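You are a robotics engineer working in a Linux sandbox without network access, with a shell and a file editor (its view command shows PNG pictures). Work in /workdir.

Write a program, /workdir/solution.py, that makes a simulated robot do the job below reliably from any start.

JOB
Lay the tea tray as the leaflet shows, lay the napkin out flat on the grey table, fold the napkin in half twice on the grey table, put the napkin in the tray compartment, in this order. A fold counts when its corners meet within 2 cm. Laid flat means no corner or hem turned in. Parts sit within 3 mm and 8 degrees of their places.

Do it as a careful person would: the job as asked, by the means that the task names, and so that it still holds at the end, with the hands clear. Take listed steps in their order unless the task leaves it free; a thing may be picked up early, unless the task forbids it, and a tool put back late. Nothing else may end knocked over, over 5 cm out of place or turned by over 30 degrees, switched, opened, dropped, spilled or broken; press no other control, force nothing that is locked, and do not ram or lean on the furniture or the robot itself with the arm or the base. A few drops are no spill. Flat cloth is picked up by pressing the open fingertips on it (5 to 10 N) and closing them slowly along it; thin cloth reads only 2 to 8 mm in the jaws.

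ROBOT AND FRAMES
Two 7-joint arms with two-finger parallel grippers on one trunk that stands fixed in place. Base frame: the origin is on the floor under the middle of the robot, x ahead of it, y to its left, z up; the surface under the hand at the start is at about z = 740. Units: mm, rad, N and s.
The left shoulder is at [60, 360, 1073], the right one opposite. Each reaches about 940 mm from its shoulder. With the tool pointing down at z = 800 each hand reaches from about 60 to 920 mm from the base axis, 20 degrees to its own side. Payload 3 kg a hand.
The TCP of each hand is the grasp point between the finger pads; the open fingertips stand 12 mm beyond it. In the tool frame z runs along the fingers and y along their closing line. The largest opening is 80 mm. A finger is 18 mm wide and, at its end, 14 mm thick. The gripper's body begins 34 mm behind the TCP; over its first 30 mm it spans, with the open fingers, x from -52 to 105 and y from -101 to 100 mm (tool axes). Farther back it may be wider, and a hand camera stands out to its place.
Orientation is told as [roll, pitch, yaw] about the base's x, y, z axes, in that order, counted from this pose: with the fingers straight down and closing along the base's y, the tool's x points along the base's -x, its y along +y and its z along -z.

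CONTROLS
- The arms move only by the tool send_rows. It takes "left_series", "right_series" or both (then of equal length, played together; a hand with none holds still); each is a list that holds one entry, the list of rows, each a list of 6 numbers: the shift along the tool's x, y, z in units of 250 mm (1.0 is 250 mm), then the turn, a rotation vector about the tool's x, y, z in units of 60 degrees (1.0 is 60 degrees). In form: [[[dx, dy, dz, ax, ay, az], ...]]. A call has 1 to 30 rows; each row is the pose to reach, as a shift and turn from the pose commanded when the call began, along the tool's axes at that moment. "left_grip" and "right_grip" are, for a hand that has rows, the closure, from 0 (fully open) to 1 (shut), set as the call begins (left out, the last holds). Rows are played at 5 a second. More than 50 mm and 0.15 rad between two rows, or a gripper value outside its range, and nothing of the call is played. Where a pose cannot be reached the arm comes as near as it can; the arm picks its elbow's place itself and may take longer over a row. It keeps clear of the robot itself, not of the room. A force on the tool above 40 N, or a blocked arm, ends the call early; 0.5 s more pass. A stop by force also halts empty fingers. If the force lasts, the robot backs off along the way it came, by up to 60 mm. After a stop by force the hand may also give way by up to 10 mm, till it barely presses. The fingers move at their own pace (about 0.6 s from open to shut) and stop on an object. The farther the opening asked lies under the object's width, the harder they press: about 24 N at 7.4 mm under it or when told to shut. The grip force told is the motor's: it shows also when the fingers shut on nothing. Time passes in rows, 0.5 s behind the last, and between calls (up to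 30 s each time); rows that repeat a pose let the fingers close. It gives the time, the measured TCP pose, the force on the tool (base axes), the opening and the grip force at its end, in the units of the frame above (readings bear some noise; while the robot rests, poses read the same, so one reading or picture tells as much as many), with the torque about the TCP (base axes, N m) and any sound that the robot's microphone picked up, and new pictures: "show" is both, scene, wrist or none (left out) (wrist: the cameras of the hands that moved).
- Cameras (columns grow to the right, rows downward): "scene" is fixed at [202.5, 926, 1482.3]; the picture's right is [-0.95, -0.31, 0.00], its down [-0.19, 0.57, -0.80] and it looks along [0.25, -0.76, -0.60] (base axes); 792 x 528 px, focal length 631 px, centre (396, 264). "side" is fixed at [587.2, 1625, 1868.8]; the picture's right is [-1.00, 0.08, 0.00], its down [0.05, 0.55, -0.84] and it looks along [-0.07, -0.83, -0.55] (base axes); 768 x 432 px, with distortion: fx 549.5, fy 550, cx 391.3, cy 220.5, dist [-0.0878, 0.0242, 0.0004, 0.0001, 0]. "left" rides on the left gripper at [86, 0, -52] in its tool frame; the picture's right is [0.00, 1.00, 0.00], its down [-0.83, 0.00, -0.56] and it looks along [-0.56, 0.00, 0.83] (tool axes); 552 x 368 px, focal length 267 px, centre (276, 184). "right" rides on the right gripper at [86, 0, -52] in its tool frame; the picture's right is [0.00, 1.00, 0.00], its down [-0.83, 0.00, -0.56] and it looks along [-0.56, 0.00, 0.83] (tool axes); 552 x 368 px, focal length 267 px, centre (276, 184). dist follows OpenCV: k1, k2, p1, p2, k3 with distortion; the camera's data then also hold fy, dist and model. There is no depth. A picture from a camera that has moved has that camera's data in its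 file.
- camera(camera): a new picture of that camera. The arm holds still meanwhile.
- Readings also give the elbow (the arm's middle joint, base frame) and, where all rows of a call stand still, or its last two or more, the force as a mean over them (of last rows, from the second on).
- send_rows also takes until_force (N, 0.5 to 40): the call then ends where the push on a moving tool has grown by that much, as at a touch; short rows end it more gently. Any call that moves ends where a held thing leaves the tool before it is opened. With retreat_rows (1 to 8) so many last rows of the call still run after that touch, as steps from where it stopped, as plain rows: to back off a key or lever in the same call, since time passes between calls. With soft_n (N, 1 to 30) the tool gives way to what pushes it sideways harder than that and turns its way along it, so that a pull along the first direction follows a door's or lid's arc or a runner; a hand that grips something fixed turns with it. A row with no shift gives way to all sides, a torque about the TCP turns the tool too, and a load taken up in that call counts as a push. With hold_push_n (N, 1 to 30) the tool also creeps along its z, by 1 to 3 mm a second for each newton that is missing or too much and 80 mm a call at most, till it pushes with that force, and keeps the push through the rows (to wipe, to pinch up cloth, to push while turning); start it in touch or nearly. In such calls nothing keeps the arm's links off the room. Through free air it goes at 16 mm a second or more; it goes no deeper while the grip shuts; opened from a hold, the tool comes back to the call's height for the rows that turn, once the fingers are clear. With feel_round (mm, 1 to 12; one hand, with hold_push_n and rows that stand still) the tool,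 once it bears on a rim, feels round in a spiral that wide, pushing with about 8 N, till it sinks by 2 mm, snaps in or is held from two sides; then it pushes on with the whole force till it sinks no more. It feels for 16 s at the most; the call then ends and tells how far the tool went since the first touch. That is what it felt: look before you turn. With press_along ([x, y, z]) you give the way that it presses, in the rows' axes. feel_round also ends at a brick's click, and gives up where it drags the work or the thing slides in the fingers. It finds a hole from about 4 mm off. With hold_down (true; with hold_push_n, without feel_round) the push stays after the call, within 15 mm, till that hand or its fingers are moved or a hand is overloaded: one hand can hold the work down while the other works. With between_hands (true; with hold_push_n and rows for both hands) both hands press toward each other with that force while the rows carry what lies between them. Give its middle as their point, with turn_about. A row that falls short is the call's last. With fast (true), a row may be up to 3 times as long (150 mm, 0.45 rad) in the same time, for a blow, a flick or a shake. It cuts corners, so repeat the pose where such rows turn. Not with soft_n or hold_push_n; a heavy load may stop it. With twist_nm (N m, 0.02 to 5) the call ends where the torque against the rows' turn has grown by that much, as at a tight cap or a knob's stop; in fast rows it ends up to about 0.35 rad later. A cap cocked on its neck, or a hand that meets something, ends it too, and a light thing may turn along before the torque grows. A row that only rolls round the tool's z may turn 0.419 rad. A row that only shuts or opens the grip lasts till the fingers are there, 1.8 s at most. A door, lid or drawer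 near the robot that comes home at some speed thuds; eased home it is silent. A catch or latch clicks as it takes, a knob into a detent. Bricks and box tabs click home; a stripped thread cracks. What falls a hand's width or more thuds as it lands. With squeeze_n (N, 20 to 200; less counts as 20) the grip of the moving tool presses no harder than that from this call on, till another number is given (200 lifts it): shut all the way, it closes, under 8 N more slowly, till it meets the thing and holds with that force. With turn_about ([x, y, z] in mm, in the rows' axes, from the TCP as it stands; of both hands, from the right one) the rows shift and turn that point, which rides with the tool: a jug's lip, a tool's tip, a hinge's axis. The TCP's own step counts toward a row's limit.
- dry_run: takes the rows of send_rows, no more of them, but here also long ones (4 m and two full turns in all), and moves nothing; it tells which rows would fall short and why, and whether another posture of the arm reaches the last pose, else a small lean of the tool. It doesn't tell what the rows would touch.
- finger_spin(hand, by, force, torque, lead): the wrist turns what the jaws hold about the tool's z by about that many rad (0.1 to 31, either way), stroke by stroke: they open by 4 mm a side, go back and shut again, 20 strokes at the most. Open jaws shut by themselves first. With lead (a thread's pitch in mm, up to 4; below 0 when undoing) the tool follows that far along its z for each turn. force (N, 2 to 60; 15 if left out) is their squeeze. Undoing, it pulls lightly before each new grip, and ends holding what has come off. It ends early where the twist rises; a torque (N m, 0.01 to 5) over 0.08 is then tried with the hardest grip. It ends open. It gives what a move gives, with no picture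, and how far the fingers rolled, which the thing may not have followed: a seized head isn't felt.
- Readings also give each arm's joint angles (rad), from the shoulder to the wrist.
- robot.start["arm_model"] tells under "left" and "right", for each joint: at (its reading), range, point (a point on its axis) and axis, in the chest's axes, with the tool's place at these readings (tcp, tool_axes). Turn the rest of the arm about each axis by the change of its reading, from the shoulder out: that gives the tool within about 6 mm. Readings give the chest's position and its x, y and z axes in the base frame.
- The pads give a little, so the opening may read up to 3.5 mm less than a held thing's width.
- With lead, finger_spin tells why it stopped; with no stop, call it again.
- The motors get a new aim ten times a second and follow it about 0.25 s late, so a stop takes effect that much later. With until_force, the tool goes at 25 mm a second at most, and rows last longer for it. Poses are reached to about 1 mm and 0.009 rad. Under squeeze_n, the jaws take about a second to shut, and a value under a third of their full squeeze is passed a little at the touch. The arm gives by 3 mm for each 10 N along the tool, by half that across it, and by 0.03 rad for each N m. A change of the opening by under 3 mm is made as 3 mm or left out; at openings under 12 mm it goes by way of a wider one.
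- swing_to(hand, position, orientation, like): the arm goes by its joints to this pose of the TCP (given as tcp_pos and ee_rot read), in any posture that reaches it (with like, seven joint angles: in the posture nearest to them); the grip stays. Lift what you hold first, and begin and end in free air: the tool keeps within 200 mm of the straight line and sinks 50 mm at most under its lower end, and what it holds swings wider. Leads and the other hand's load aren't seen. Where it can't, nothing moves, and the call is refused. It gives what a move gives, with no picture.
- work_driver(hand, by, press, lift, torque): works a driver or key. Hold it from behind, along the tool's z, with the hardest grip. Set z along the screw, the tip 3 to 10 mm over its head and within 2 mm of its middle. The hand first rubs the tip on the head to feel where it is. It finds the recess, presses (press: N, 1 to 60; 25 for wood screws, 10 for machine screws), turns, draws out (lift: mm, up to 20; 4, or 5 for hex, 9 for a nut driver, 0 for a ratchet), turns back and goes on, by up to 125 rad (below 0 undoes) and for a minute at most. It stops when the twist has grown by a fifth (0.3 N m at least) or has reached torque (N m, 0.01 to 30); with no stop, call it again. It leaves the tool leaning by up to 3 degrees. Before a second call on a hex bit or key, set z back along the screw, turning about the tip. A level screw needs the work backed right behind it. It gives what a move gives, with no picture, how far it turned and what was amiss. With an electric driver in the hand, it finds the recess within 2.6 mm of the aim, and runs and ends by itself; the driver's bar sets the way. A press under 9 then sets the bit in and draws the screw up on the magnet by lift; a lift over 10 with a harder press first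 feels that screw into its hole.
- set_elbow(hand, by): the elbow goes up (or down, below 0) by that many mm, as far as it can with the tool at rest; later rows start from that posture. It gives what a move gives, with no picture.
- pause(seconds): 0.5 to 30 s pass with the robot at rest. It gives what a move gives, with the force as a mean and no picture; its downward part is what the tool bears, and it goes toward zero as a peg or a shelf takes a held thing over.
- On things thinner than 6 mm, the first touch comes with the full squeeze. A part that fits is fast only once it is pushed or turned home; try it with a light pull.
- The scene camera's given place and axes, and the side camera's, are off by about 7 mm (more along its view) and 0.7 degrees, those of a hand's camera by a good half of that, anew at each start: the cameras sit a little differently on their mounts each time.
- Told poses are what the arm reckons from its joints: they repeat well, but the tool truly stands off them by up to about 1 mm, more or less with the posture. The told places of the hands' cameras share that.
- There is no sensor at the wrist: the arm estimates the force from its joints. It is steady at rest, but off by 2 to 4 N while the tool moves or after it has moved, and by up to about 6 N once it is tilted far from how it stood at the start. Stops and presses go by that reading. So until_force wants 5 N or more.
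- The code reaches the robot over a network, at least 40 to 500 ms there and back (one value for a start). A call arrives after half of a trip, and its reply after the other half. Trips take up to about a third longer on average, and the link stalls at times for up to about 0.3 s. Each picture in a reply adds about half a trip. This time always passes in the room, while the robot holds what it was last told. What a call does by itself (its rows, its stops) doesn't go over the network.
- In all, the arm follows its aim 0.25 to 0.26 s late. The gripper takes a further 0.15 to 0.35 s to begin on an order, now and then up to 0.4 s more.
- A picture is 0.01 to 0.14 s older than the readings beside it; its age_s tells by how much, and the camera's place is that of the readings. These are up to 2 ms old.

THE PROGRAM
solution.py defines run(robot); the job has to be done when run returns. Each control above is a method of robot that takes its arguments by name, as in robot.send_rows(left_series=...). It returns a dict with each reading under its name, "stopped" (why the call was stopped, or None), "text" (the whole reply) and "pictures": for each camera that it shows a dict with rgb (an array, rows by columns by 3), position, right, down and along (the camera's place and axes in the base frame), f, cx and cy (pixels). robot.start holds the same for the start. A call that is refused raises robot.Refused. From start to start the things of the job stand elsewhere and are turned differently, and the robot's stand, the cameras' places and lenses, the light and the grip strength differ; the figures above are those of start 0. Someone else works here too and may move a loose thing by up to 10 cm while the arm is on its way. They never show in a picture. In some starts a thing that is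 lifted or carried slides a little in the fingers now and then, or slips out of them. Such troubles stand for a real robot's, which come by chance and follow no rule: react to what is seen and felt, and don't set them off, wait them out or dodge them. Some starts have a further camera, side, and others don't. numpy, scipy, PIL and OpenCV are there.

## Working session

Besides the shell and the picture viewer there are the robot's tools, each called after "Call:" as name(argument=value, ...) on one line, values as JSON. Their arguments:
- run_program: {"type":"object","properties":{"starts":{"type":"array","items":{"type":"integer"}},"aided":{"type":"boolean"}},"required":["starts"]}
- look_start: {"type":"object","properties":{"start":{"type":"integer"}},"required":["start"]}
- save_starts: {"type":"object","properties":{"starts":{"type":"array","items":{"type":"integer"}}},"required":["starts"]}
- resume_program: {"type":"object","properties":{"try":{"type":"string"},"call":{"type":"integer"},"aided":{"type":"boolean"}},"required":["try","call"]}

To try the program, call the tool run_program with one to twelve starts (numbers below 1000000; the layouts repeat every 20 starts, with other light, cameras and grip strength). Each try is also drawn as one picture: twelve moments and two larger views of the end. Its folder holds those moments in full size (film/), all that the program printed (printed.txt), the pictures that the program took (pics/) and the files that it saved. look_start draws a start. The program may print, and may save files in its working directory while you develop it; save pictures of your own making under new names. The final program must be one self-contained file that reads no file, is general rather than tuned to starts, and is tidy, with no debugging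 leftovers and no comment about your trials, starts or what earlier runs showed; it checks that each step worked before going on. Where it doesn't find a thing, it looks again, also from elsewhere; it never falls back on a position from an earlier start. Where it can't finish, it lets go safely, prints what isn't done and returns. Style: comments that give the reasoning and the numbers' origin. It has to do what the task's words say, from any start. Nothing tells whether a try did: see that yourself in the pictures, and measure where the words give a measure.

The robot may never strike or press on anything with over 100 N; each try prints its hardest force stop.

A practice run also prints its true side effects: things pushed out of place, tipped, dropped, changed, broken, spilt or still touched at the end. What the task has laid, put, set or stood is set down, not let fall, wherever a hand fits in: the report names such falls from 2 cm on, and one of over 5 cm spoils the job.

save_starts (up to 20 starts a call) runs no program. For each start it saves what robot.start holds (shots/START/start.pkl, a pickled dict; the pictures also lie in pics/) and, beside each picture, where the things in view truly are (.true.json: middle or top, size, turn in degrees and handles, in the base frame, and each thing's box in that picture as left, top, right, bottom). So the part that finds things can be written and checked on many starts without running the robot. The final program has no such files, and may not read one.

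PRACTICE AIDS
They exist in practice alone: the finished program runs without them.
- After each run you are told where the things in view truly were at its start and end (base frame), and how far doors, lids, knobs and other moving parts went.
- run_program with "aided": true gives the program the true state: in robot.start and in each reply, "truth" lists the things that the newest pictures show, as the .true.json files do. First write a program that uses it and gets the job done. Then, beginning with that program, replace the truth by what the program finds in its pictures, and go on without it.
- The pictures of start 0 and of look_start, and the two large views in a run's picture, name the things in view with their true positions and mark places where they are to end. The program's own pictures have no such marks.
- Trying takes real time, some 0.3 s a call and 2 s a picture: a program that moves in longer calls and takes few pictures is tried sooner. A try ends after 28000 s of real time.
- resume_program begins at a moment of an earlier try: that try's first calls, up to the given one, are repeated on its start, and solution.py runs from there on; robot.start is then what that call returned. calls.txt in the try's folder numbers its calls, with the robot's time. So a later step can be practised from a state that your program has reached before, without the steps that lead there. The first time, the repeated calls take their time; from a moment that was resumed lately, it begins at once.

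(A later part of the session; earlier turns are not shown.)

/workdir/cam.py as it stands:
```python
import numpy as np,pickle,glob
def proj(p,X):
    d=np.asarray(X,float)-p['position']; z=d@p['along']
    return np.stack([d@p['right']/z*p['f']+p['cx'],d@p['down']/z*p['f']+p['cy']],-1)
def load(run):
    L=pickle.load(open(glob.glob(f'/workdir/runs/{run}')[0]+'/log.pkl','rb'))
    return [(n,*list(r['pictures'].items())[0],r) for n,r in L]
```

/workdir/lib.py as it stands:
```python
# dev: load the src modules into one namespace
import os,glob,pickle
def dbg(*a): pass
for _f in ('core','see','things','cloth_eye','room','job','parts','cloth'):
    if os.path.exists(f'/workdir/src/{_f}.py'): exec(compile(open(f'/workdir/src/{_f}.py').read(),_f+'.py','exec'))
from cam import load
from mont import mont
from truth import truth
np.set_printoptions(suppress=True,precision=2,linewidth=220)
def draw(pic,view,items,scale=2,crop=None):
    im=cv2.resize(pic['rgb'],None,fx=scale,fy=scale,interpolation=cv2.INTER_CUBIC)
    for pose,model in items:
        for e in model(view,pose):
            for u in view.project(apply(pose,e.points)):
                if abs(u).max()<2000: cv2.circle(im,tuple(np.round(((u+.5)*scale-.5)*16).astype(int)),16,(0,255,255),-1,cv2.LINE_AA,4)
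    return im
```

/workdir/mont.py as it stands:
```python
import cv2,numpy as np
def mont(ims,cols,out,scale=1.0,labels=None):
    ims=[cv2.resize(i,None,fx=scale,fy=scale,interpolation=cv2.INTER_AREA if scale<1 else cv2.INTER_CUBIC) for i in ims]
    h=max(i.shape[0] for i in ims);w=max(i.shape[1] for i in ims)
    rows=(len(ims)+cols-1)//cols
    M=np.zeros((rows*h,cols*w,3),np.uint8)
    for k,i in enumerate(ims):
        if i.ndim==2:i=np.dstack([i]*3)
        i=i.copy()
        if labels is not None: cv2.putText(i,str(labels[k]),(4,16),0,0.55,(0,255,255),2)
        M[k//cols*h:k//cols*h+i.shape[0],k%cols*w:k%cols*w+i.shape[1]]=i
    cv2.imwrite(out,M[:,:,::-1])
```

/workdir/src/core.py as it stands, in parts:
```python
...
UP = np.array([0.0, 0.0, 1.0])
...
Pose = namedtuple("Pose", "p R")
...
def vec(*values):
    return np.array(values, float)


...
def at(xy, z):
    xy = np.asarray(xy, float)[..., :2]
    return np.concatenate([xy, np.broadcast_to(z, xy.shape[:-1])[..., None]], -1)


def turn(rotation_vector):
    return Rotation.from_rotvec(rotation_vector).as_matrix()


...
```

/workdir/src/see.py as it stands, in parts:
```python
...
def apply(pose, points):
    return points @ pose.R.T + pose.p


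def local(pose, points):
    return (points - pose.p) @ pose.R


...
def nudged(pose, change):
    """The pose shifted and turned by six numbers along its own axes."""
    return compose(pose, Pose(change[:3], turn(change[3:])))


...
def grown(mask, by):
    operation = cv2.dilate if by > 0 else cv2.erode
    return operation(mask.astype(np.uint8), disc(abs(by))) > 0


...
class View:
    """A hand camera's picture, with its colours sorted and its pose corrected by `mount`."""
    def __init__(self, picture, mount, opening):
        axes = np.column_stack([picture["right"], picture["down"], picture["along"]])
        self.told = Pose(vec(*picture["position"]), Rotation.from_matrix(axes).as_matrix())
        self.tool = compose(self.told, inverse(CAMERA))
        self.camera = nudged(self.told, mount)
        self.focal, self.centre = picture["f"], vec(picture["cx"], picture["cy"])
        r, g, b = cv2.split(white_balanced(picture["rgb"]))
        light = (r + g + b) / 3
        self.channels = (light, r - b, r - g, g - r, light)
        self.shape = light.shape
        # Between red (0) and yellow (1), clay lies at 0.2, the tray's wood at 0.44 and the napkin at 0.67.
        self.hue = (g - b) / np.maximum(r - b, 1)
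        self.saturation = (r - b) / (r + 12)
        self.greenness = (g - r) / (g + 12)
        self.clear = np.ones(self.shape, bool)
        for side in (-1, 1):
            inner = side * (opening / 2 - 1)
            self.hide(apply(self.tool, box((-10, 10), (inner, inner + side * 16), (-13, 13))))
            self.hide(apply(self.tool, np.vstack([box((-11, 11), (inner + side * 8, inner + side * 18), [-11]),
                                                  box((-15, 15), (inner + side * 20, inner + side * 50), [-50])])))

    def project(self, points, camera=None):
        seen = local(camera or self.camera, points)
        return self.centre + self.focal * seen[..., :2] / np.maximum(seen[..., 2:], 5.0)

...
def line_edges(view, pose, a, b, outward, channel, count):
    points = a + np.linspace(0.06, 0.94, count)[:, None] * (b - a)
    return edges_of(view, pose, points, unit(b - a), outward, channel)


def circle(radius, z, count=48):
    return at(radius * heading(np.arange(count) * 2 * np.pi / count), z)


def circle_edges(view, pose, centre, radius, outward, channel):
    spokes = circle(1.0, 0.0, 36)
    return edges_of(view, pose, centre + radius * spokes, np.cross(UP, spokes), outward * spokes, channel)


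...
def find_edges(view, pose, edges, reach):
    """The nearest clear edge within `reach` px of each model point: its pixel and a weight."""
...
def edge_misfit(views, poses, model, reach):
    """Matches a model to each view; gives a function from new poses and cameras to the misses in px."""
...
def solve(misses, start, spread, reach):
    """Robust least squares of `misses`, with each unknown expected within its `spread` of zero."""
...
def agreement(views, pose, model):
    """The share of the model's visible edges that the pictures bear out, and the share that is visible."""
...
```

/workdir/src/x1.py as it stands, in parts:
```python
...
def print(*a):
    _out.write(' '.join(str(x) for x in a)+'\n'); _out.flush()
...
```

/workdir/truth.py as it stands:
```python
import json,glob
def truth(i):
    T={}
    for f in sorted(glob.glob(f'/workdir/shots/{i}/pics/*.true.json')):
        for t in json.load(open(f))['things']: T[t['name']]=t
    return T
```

View /workdir/v/a.jpg

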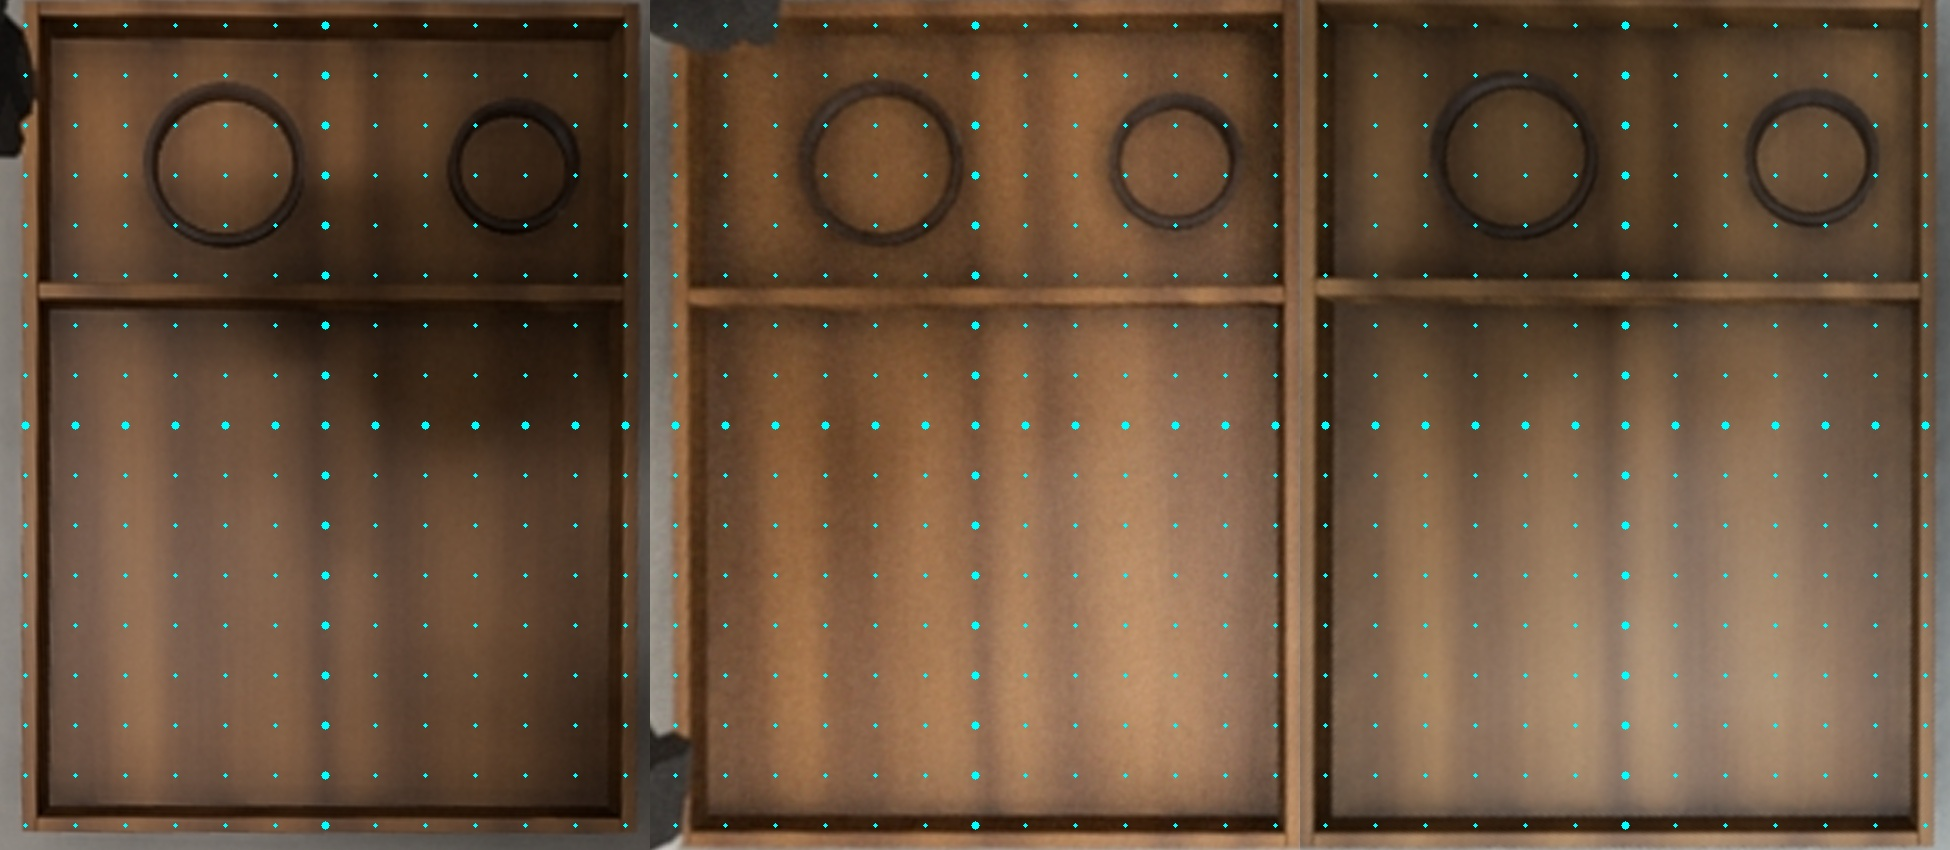

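```bash
cd /workdir && cat > /tmp/t2.py <<'EOF'
import sys; sys.path.insert(0,'/workdir')
from lib import *
def tray_model(D):
    def m(view,pose):
        eye=local(pose,view.camera.p); E=[]
        for o in circle(1.0,0.0,4).round():
            s=np.cross(UP,o); half=vec(120,162,0); far=abs(o)@half; long=abs(s)@half
            mid=o*far+UP*(24 if eye@o<far else 0)
            E.append(line_edges(view,pose,mid-s*long,mid+s*long,o,WARM,16))
            if eye@o<far-40:
                mid=o*(far-D[0])+UP*24
                E.append(line_edges(view,pose,mid-s*long,mid+s*long,-o,LIGHT,16))
        for c,r in ((vec(D[1],D[2],D[7]),D[3]),(vec(D[4],D[5],D[7]),D[6])):
            E.append(circle_edges(view,pose,c,r-D[8],1,WARM)); E.append(circle_edges(view,pose,c,r+D[8],-1,WARM))
        return E
    return m
def pad_model(D,w=80):
    def m(view,pose):
        E=[]
        for s in (-1,1):
            i,o=s*(w/2+D[0]),s*(w/2+D[1]); o2=s*(w/2+D[5])
            P=[vec(D[2],i,D[3]),vec(D[2],o2,D[3]),vec(D[2],o,D[4]),vec(-D[2],o,D[4]),vec(-D[2],i,D[4]),vec(-4,i,D[4])]
            c=vec(3,s*(w/2+4),-3)
            for a,b,n in zip(P,P[1:],(8,12,8,8,4)): E.append(line_edges(view,pose,a+(b-a)*.1,b-(b-a)*.1,(c-(a+b)/2)*.1,LIGHT,n))
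        return E
    return m
if __name__=='__main__':
  DT=vec(6,-40,105,29,75,105,23,10,2.3)
  DP=vec(0,9,9,12,-12,9)
  S={}
  for s in (0,1,2,3,4,5,7,11,12,13,14,16):
    L=load('016_start%d'%s); t=truth(s)['tea tray']; T=Pose(at(t['centre'],740),turn(np.radians(t['yaw'])*UP))
    V=[View(L[k][2],np.zeros(6),80) for k in (1,4,14,15,16,17)]
    for v in V: v.clear=grown(v.clear,-10)
    S[s]=[V,T,np.zeros(12)]
  sp=vec(3,3,.01,1e-5,1e-5,.02,4,4,6,.007,.007,.007)
  for it in range(3):
    J=[];Rr=[]
    for s,(V,T,x) in S.items():
        for reach in ((10,7,4,2) if it==0 else (2,)):
            for v in V: v.camera=nudged(v.told,x[6:])
            ms=edge_misfit(V,[nudged(T,x[:6])]*len(V),tray_model(DT),reach)
            f=lambda x:ms([nudged(T,x[:6])]*len(V),[nudged(v.told,x[6:]) for v in V])
            x=solve(f,x,sp,reach)
        for v in V: v.camera=nudged(v.told,x[6:])
        S[s][2]=x; r=f(x)
        if it==2: print(s,x[:2],np.degrees(x[5]).round(2),x[6:9],np.degrees(x[9:]),np.median(abs(r[r!=0])).round(2),agreement(V,nudged(T,x[:6]),tray_model(DT)))
    M=[(v,nudged(T,x[:6]),[(e,*find_edges(v,nudged(T,x[:6]),e,2)) for e in tray_model(DT)(v,nudged(T,x[:6]))]) for V,T,x in S.values() for v in V]
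    def g(D): return np.concatenate([w*np.sum((v.project(apply(P,e2.points))-fd)*e.normals,-1) for v,P,m in M for e2,(e,fd,w) in zip(tray_model(D)(v,P),m)])
    DT=least_squares(g,DT,loss='cauchy',f_scale=.5,max_nfev=5).x; print(DT)
  for it,reach in enumerate((8,5,3,2,2)):
    M=[]
    for V,T,x in S.values():
        for v in V[:3]:
            v.clear[:]=True; M.append((v,v.tool,[(e,*find_edges(v,v.tool,e,reach)) for e in pad_model(DP)(v,v.tool)]))
    def g(D): return np.concatenate([w*np.sum((v.project(apply(P,e2.points))-fd)*e.normals,-1) for v,P,m in M for e2,(e,fd,w) in zip(pad_model(D)(v,P),m)])
    DP=least_squares(g,DP,loss='cauchy',f_scale=1.5,max_nfev=5).x; r=g(DP); print(DP,np.median(abs(r[r!=0])))
  pickle.dump({s:(T,x) for s,(V,T,x) in S.items()},open('/tmp/cal.pkl','wb'))
  ims=[]
  for s in (0,3,11,12):
    V,T,x=S[s]; ims.append(draw(load('016_start%d'%s)[14][2],V[2],[(nudged(T,x[:6]),tray_model(DT)),(V[2].tool,pad_model(DP))],1.8))
  mont(ims,2,'v/a.jpg')
EOF
time python3 /tmp/t2.py
```

```text
[  5.86 -42.01 104.33  29.94  74.83 104.32  23.96  10.62   2.74]
[  5.79 -42.48 104.37  30.27  74.63 104.09  24.23  10.75   2.86]
0 [-0.64 -0.57] -0.01 [ 2.55 -0.11 -6.37] [ 0.23 -0.06 -0.15] 0.25 (np.float64(0.9489008042671861), np.float64(0.7468112244897959))
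1 [-0.05  0.13] -0.38 [ 0.45  0.51 -5.99] [ 0.04 -0.06 -0.01] 0.2 (np.float64(0.9629176682692308), np.float64(0.8207070707070707))
2 [-0.83  0.16] 0.12 [2.7  1.28 4.98] [-0.08 -0.39 -0.38] 0.22 (np.float64(0.9676463747368684), np.float64(0.7872474747474747))
3 [-0.53  0.28] 0.24 [0.01 2.39 1.11] [-0.66  0.14  0.02] 0.24 (np.float64(0.9658548810840708), np.float64(0.7927295918367347))
4 [-2.45 -0.61] 0.83 [2.24 2.88 4.13] [ 0.48  0.06 -0.92] 0.21 (np.float64(0.9820300109040444), np.float64(0.8042091836734694))
5 [-0.68  0.19] 0.12 [-3.89  2.92 -4.81] [-0.15 -0.07 -0.32] 0.2 (np.float64(0.9272653174212598), np.float64(0.8099489795918368))
7 [-0.8   0.08] 0.35 [ 3.05  0.99 -6.11] [-0.42 -0.14 -0.12] 0.23 (np.float64(0.8930960047659267), np.float64(0.8175505050505051))
11 [-0.8   0.31] 0.44 [-0.13  1.69 -1.96] [-0.24 -0.14 -0.22] 0.21 (np.float64(0.9556314711025563), np.float64(0.8002577319587629))
12 [ 0.26 -0.23] 0.15 [0.88 4.15 5.6 ] [-0.21  0.03  0.1 ] 0.29 (np.float64(0.8972176133988294), np.float64(0.7786458333333334))
13 [-1.28  0.54] -0.3 [-2.3   2.25  3.6 ] [-0.22  0.1   0.01] 0.27 (np.float64(0.9588611977019785), np.float64(0.7735969387755102))
14 [-0.33  0.98] 0.27 [ 0.12 -3.15  4.87] [ 0.21  0.17 -0.06] 0.24 (np.float64(0.9823850036043474), np.float64(0.8086734693877551))
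16 [-0.4  -0.09] 0.3 [-2.25  2.88 -4.65] [-0.23  0.18 -0.22] 0.22 (np.float64(0.9848630832446269), np.float64(0.7863520408163265))
[  5.76 -42.68 104.3   30.3   74.5  104.06  24.25  10.78   2.86]
[  0.85   8.7    9.63   8.22 -11.01   8.75] 1.1161108142871772
[  1.51   8.58   9.65   7.57 -10.62   9.02] 1.0668973942522113
[  1.76   8.57   9.71   7.5  -10.47   9.  ] 1.0303128771142602
[  1.72   8.53   9.82   7.46 -10.42   8.99] 0.9331023603784094
[  1.77   8.55   9.9    7.43 -10.38   8.92] 0.8853962407821462
real	0m50.053s
user	0m39.900s
sys	0m0.925s
```

View /workdir/v/a.jpg

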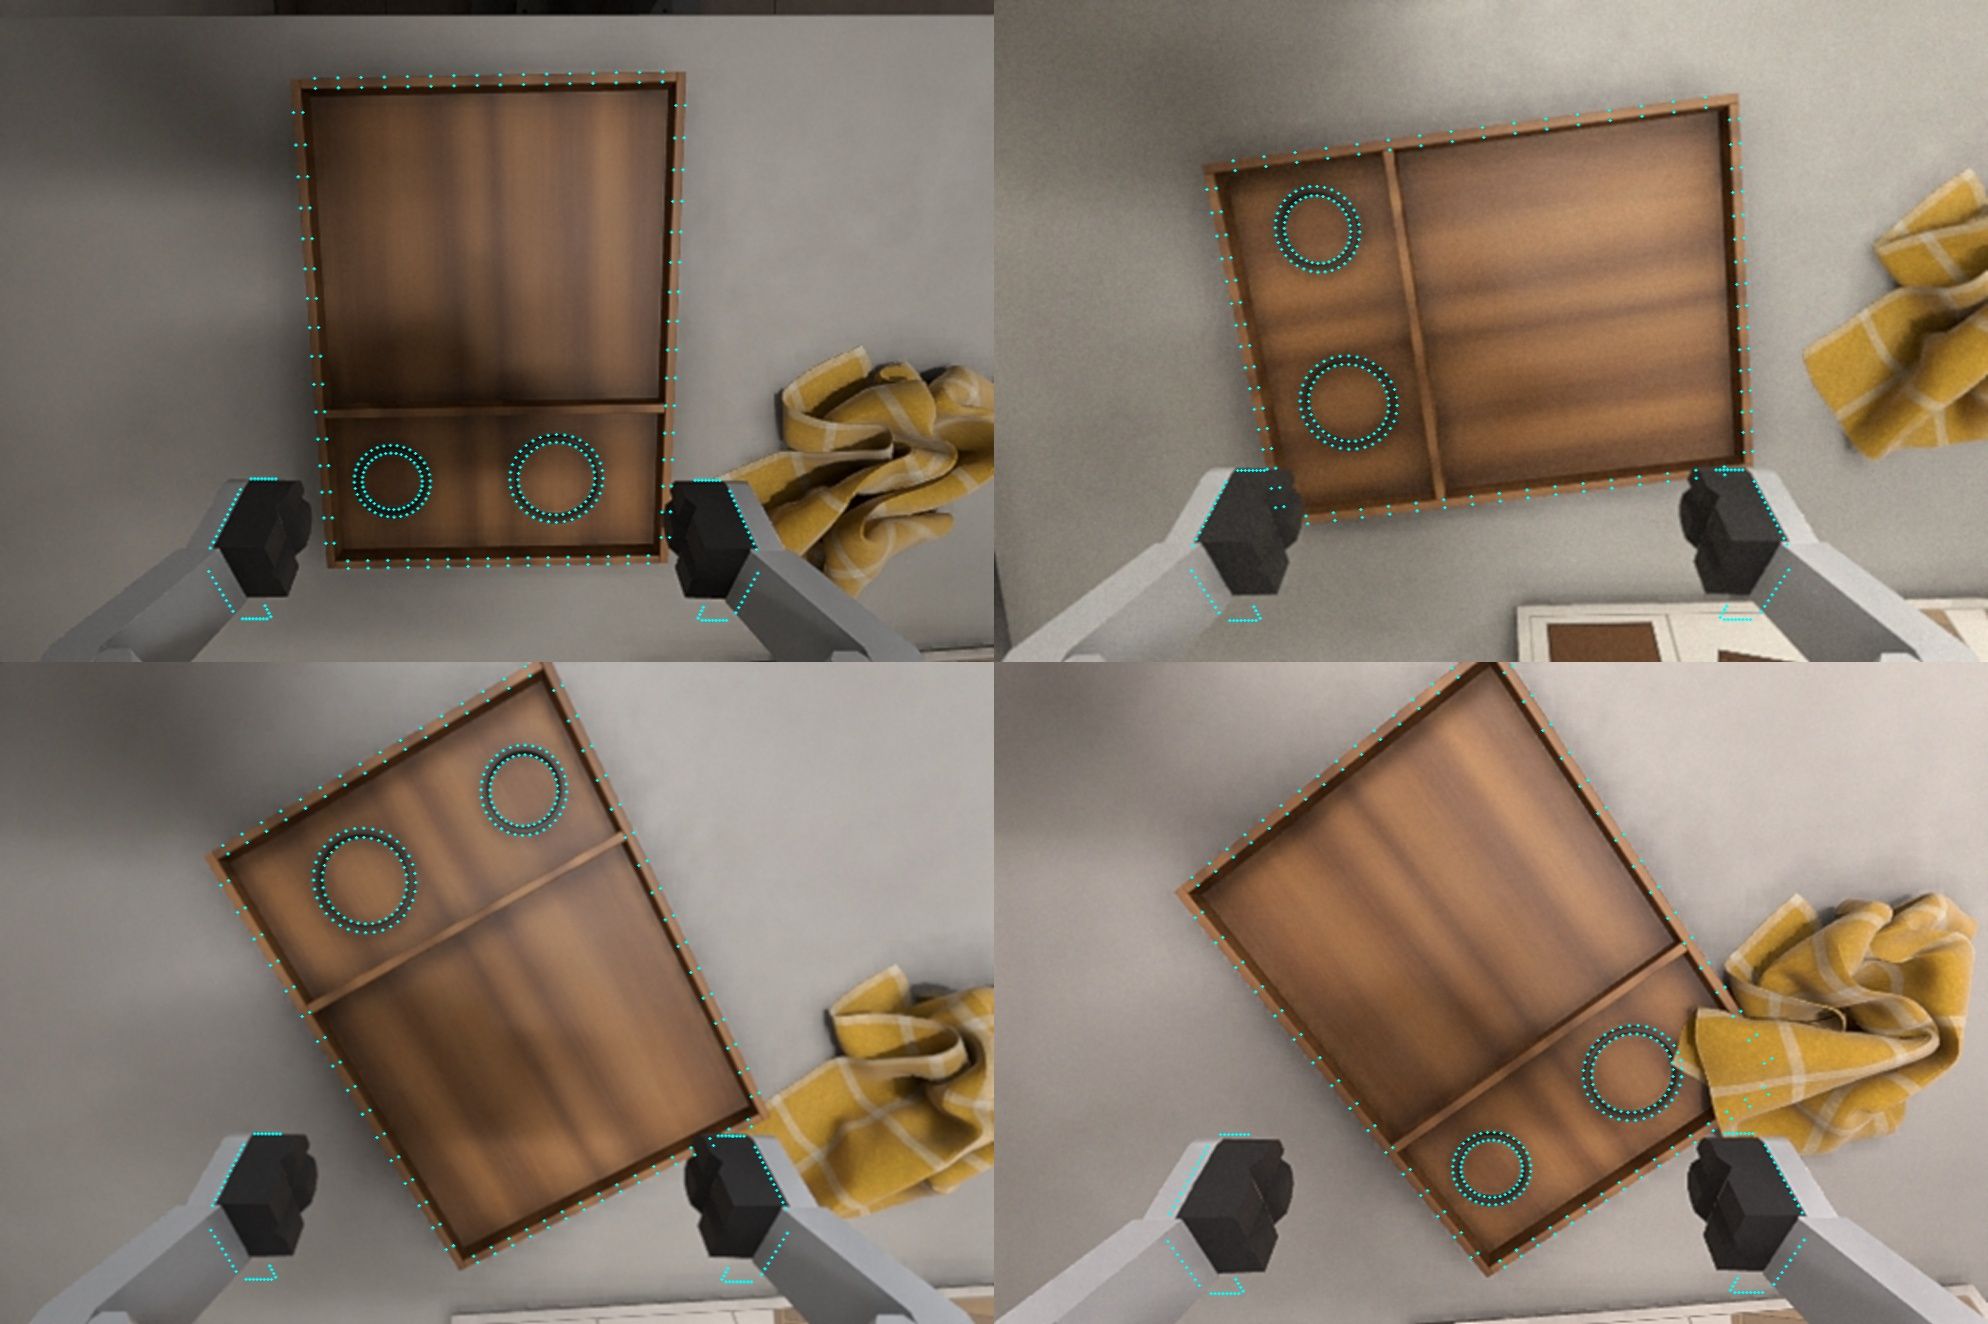

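```bash
cd /workdir && sed -i 's|vec(picture\["cx"\], picture\["cy"\])|vec(picture["cx"], picture["cy"]) - 0.5|' src/see.py && sed -i 's/DT=vec(6,-40,105,29,75,105,23,10,2.3)/DT=vec(5.8,-42.7,104.3,30.3,74.5,104.1,24.25,10.8,2.86)/; s/DP=vec(0,9,9,12,-12,9)/DP=vec(0,8.7,9,8,-7,8.7)/' /tmp/t2.py && python3 /tmp/t2.py | cut -c1-100 && cat > /tmp/t3.py <<'EOF'
import sys; sys.path.insert(0,'/tmp')
from t2 import *
C=pickle.load(open('/tmp/cal.pkl','rb'))
S=[]
for s,(T,x) in C.items():
    L=load('016_start%d'%s)
    V=[View(L[k][2],x[6:],80) for k in (1,4,14)]
    for v in V: v.clear[:]=True
    S.append(V)
X=np.r_[0,8.7,9,8,-7,8.7,np.zeros(36)]
P=lambda v,X,i:nudged(v.tool,np.r_[X[6+3*i:9+3*i],0,0,0])
for reach in (8,5,3,2,2):
    M=[(v,i,[(e,*find_edges(v,P(v,X,i),e,reach)) for e in pad_model(X)(v,P(v,X,i))]) for i,V in enumerate(S) for v in V]
    def g(X): return np.concatenate([w*np.sum((v.project(apply(P(v,X,i),e2.points))-fd)*e.normals,-1) for v,i,m in M for e2,(e,fd,w) in zip(pad_model(X)(v,v.tool),m)]+[X[6:]*.3])
    X=least_squares(g,X,loss='soft_l1',f_scale=.7,max_nfev=4).x; r=g(X); print(X[:6],np.median(abs(r[r!=0])))
print(X[6:].reshape(-1,3).T)
ims=[draw(load('016_start%d'%s)[14][2],S[i][2],[(P(S[i][2],X,i),pad_model(X))],4)[1000:1400,350:1850] for i,s in enumerate(C) if s in (0,3,11,12)]
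mont(ims,1,'v/a.jpg')
EOF
python3 /tmp/t3.py
```

```text
[  5.76 -42.79 104.24  30.31  74.37 104.06  24.25  10.87   2.86]
[  5.76 -42.86 104.19  30.31  74.3  104.06  24.25  10.92   2.85]
0 [-0.55 -0.55] -0.04 [ 2.35 -0.43 -6.35] [ 0.27 -0.11 -0.17] 0.23 (np.float64(0.9466807308360042), 
1 [0.06 0.17] -0.43 [ 0.29  0.17 -5.95] [ 0.08 -0.13 -0.01] 0.2 (np.float64(0.9618696732954546), np.
2 [-0.72  0.15] 0.08 [2.32 1.02 5.02] [-0.03 -0.43 -0.38] 0.19 (np.float64(0.9737027629037921), np.f
3 [-0.45  0.32] 0.17 [-0.37  2.35  1.12] [-0.58  0.11  0.04] 0.22 (np.float64(0.9649961904627113), n
4 [-2.36 -0.53] 0.73 [1.95 2.88 4.11] [ 0.58  0.01 -0.88] 0.2 (np.float64(0.980453139737639), np.flo
5 [-0.58  0.24] 0.02 [-4.37  2.98 -4.84] [-0.04 -0.09 -0.27] 0.19 (np.float64(0.9256898656052994), n
7 [-0.67  0.07] 0.3 [ 2.76  0.85 -6.1 ] [-0.34 -0.18 -0.12] 0.23 (np.float64(0.8994186813766892), np
11 [-0.7   0.32] 0.38 [-0.67  1.43 -1.92] [-0.19 -0.15 -0.21] 0.19 (np.float64(0.9559332068991546), 
12 [ 0.34 -0.18] 0.15 [0.46 3.67 5.64] [-0.2   0.01  0.05] 0.28 (np.float64(0.8951099612641096), np.
13 [-1.2  0.6] -0.37 [-2.68  1.75  3.69] [-0.21  0.06  0.04] 0.25 (np.float64(0.9702805119379125), n
14 [-0.25  1.04] 0.21 [-0.2  -3.19  4.87] [ 0.29  0.12 -0.04] 0.21 (np.float64(0.9813929003058406), 
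16 [-0.32 -0.03] 0.24 [-2.4   2.59 -4.6 ] [-0.19  0.11 -0.21] 0.21 (np.float64(0.9774949347265942), 
[  5.75 -42.9  104.17  30.31  74.26 104.06  24.25  10.94   2.85]
[-0.55  8.95  9.67  7.72 -6.17  8.83] 0.7484616806569562
[-0.81  8.98  9.62  7.75 -6.15  8.86] 0.736580908751154
[-0.7   8.99  9.6   7.75 -6.14  8.87] 0.7266304257550165
[-0.59  9.01  9.62  7.74 -6.11  8.85] 0.6820557980249771
[-0.49  9.02  9.62  7.74 -6.11  8.85] 0.678494354067621
[-0.2   8.7   9.43  7.98 -6.31  9.05] 0.6205821214160151
[-0.68  8.92  9.58  7.7  -6.25  8.81] 0.23866539256630864
[-0.56  8.93  9.55  7.72 -6.25  8.86] 0.24160109556393233
[-0.41  8.93  9.55  7.72 -6.25  8.86] 0.2304415128136226
[-0.32  8.93  9.55  7.72 -6.25  8.86] 0.23326973175557442
[[-0.12 -0.42  0.37  0.32 -0.49 -0.09 -0.21  0.35 -0.33  0.26  0.34 -0.  ]
 [ 0.13  0.06 -0.03 -0.09  0.12  0.11  0.58  0.05  0.38  0.17 -0.17  0.23]
 [ 0.21 -0.19  0.26  0.12  0.1   0.11 -0.35  0.06 -0.28  0.44  0.01 -0.51]]
```

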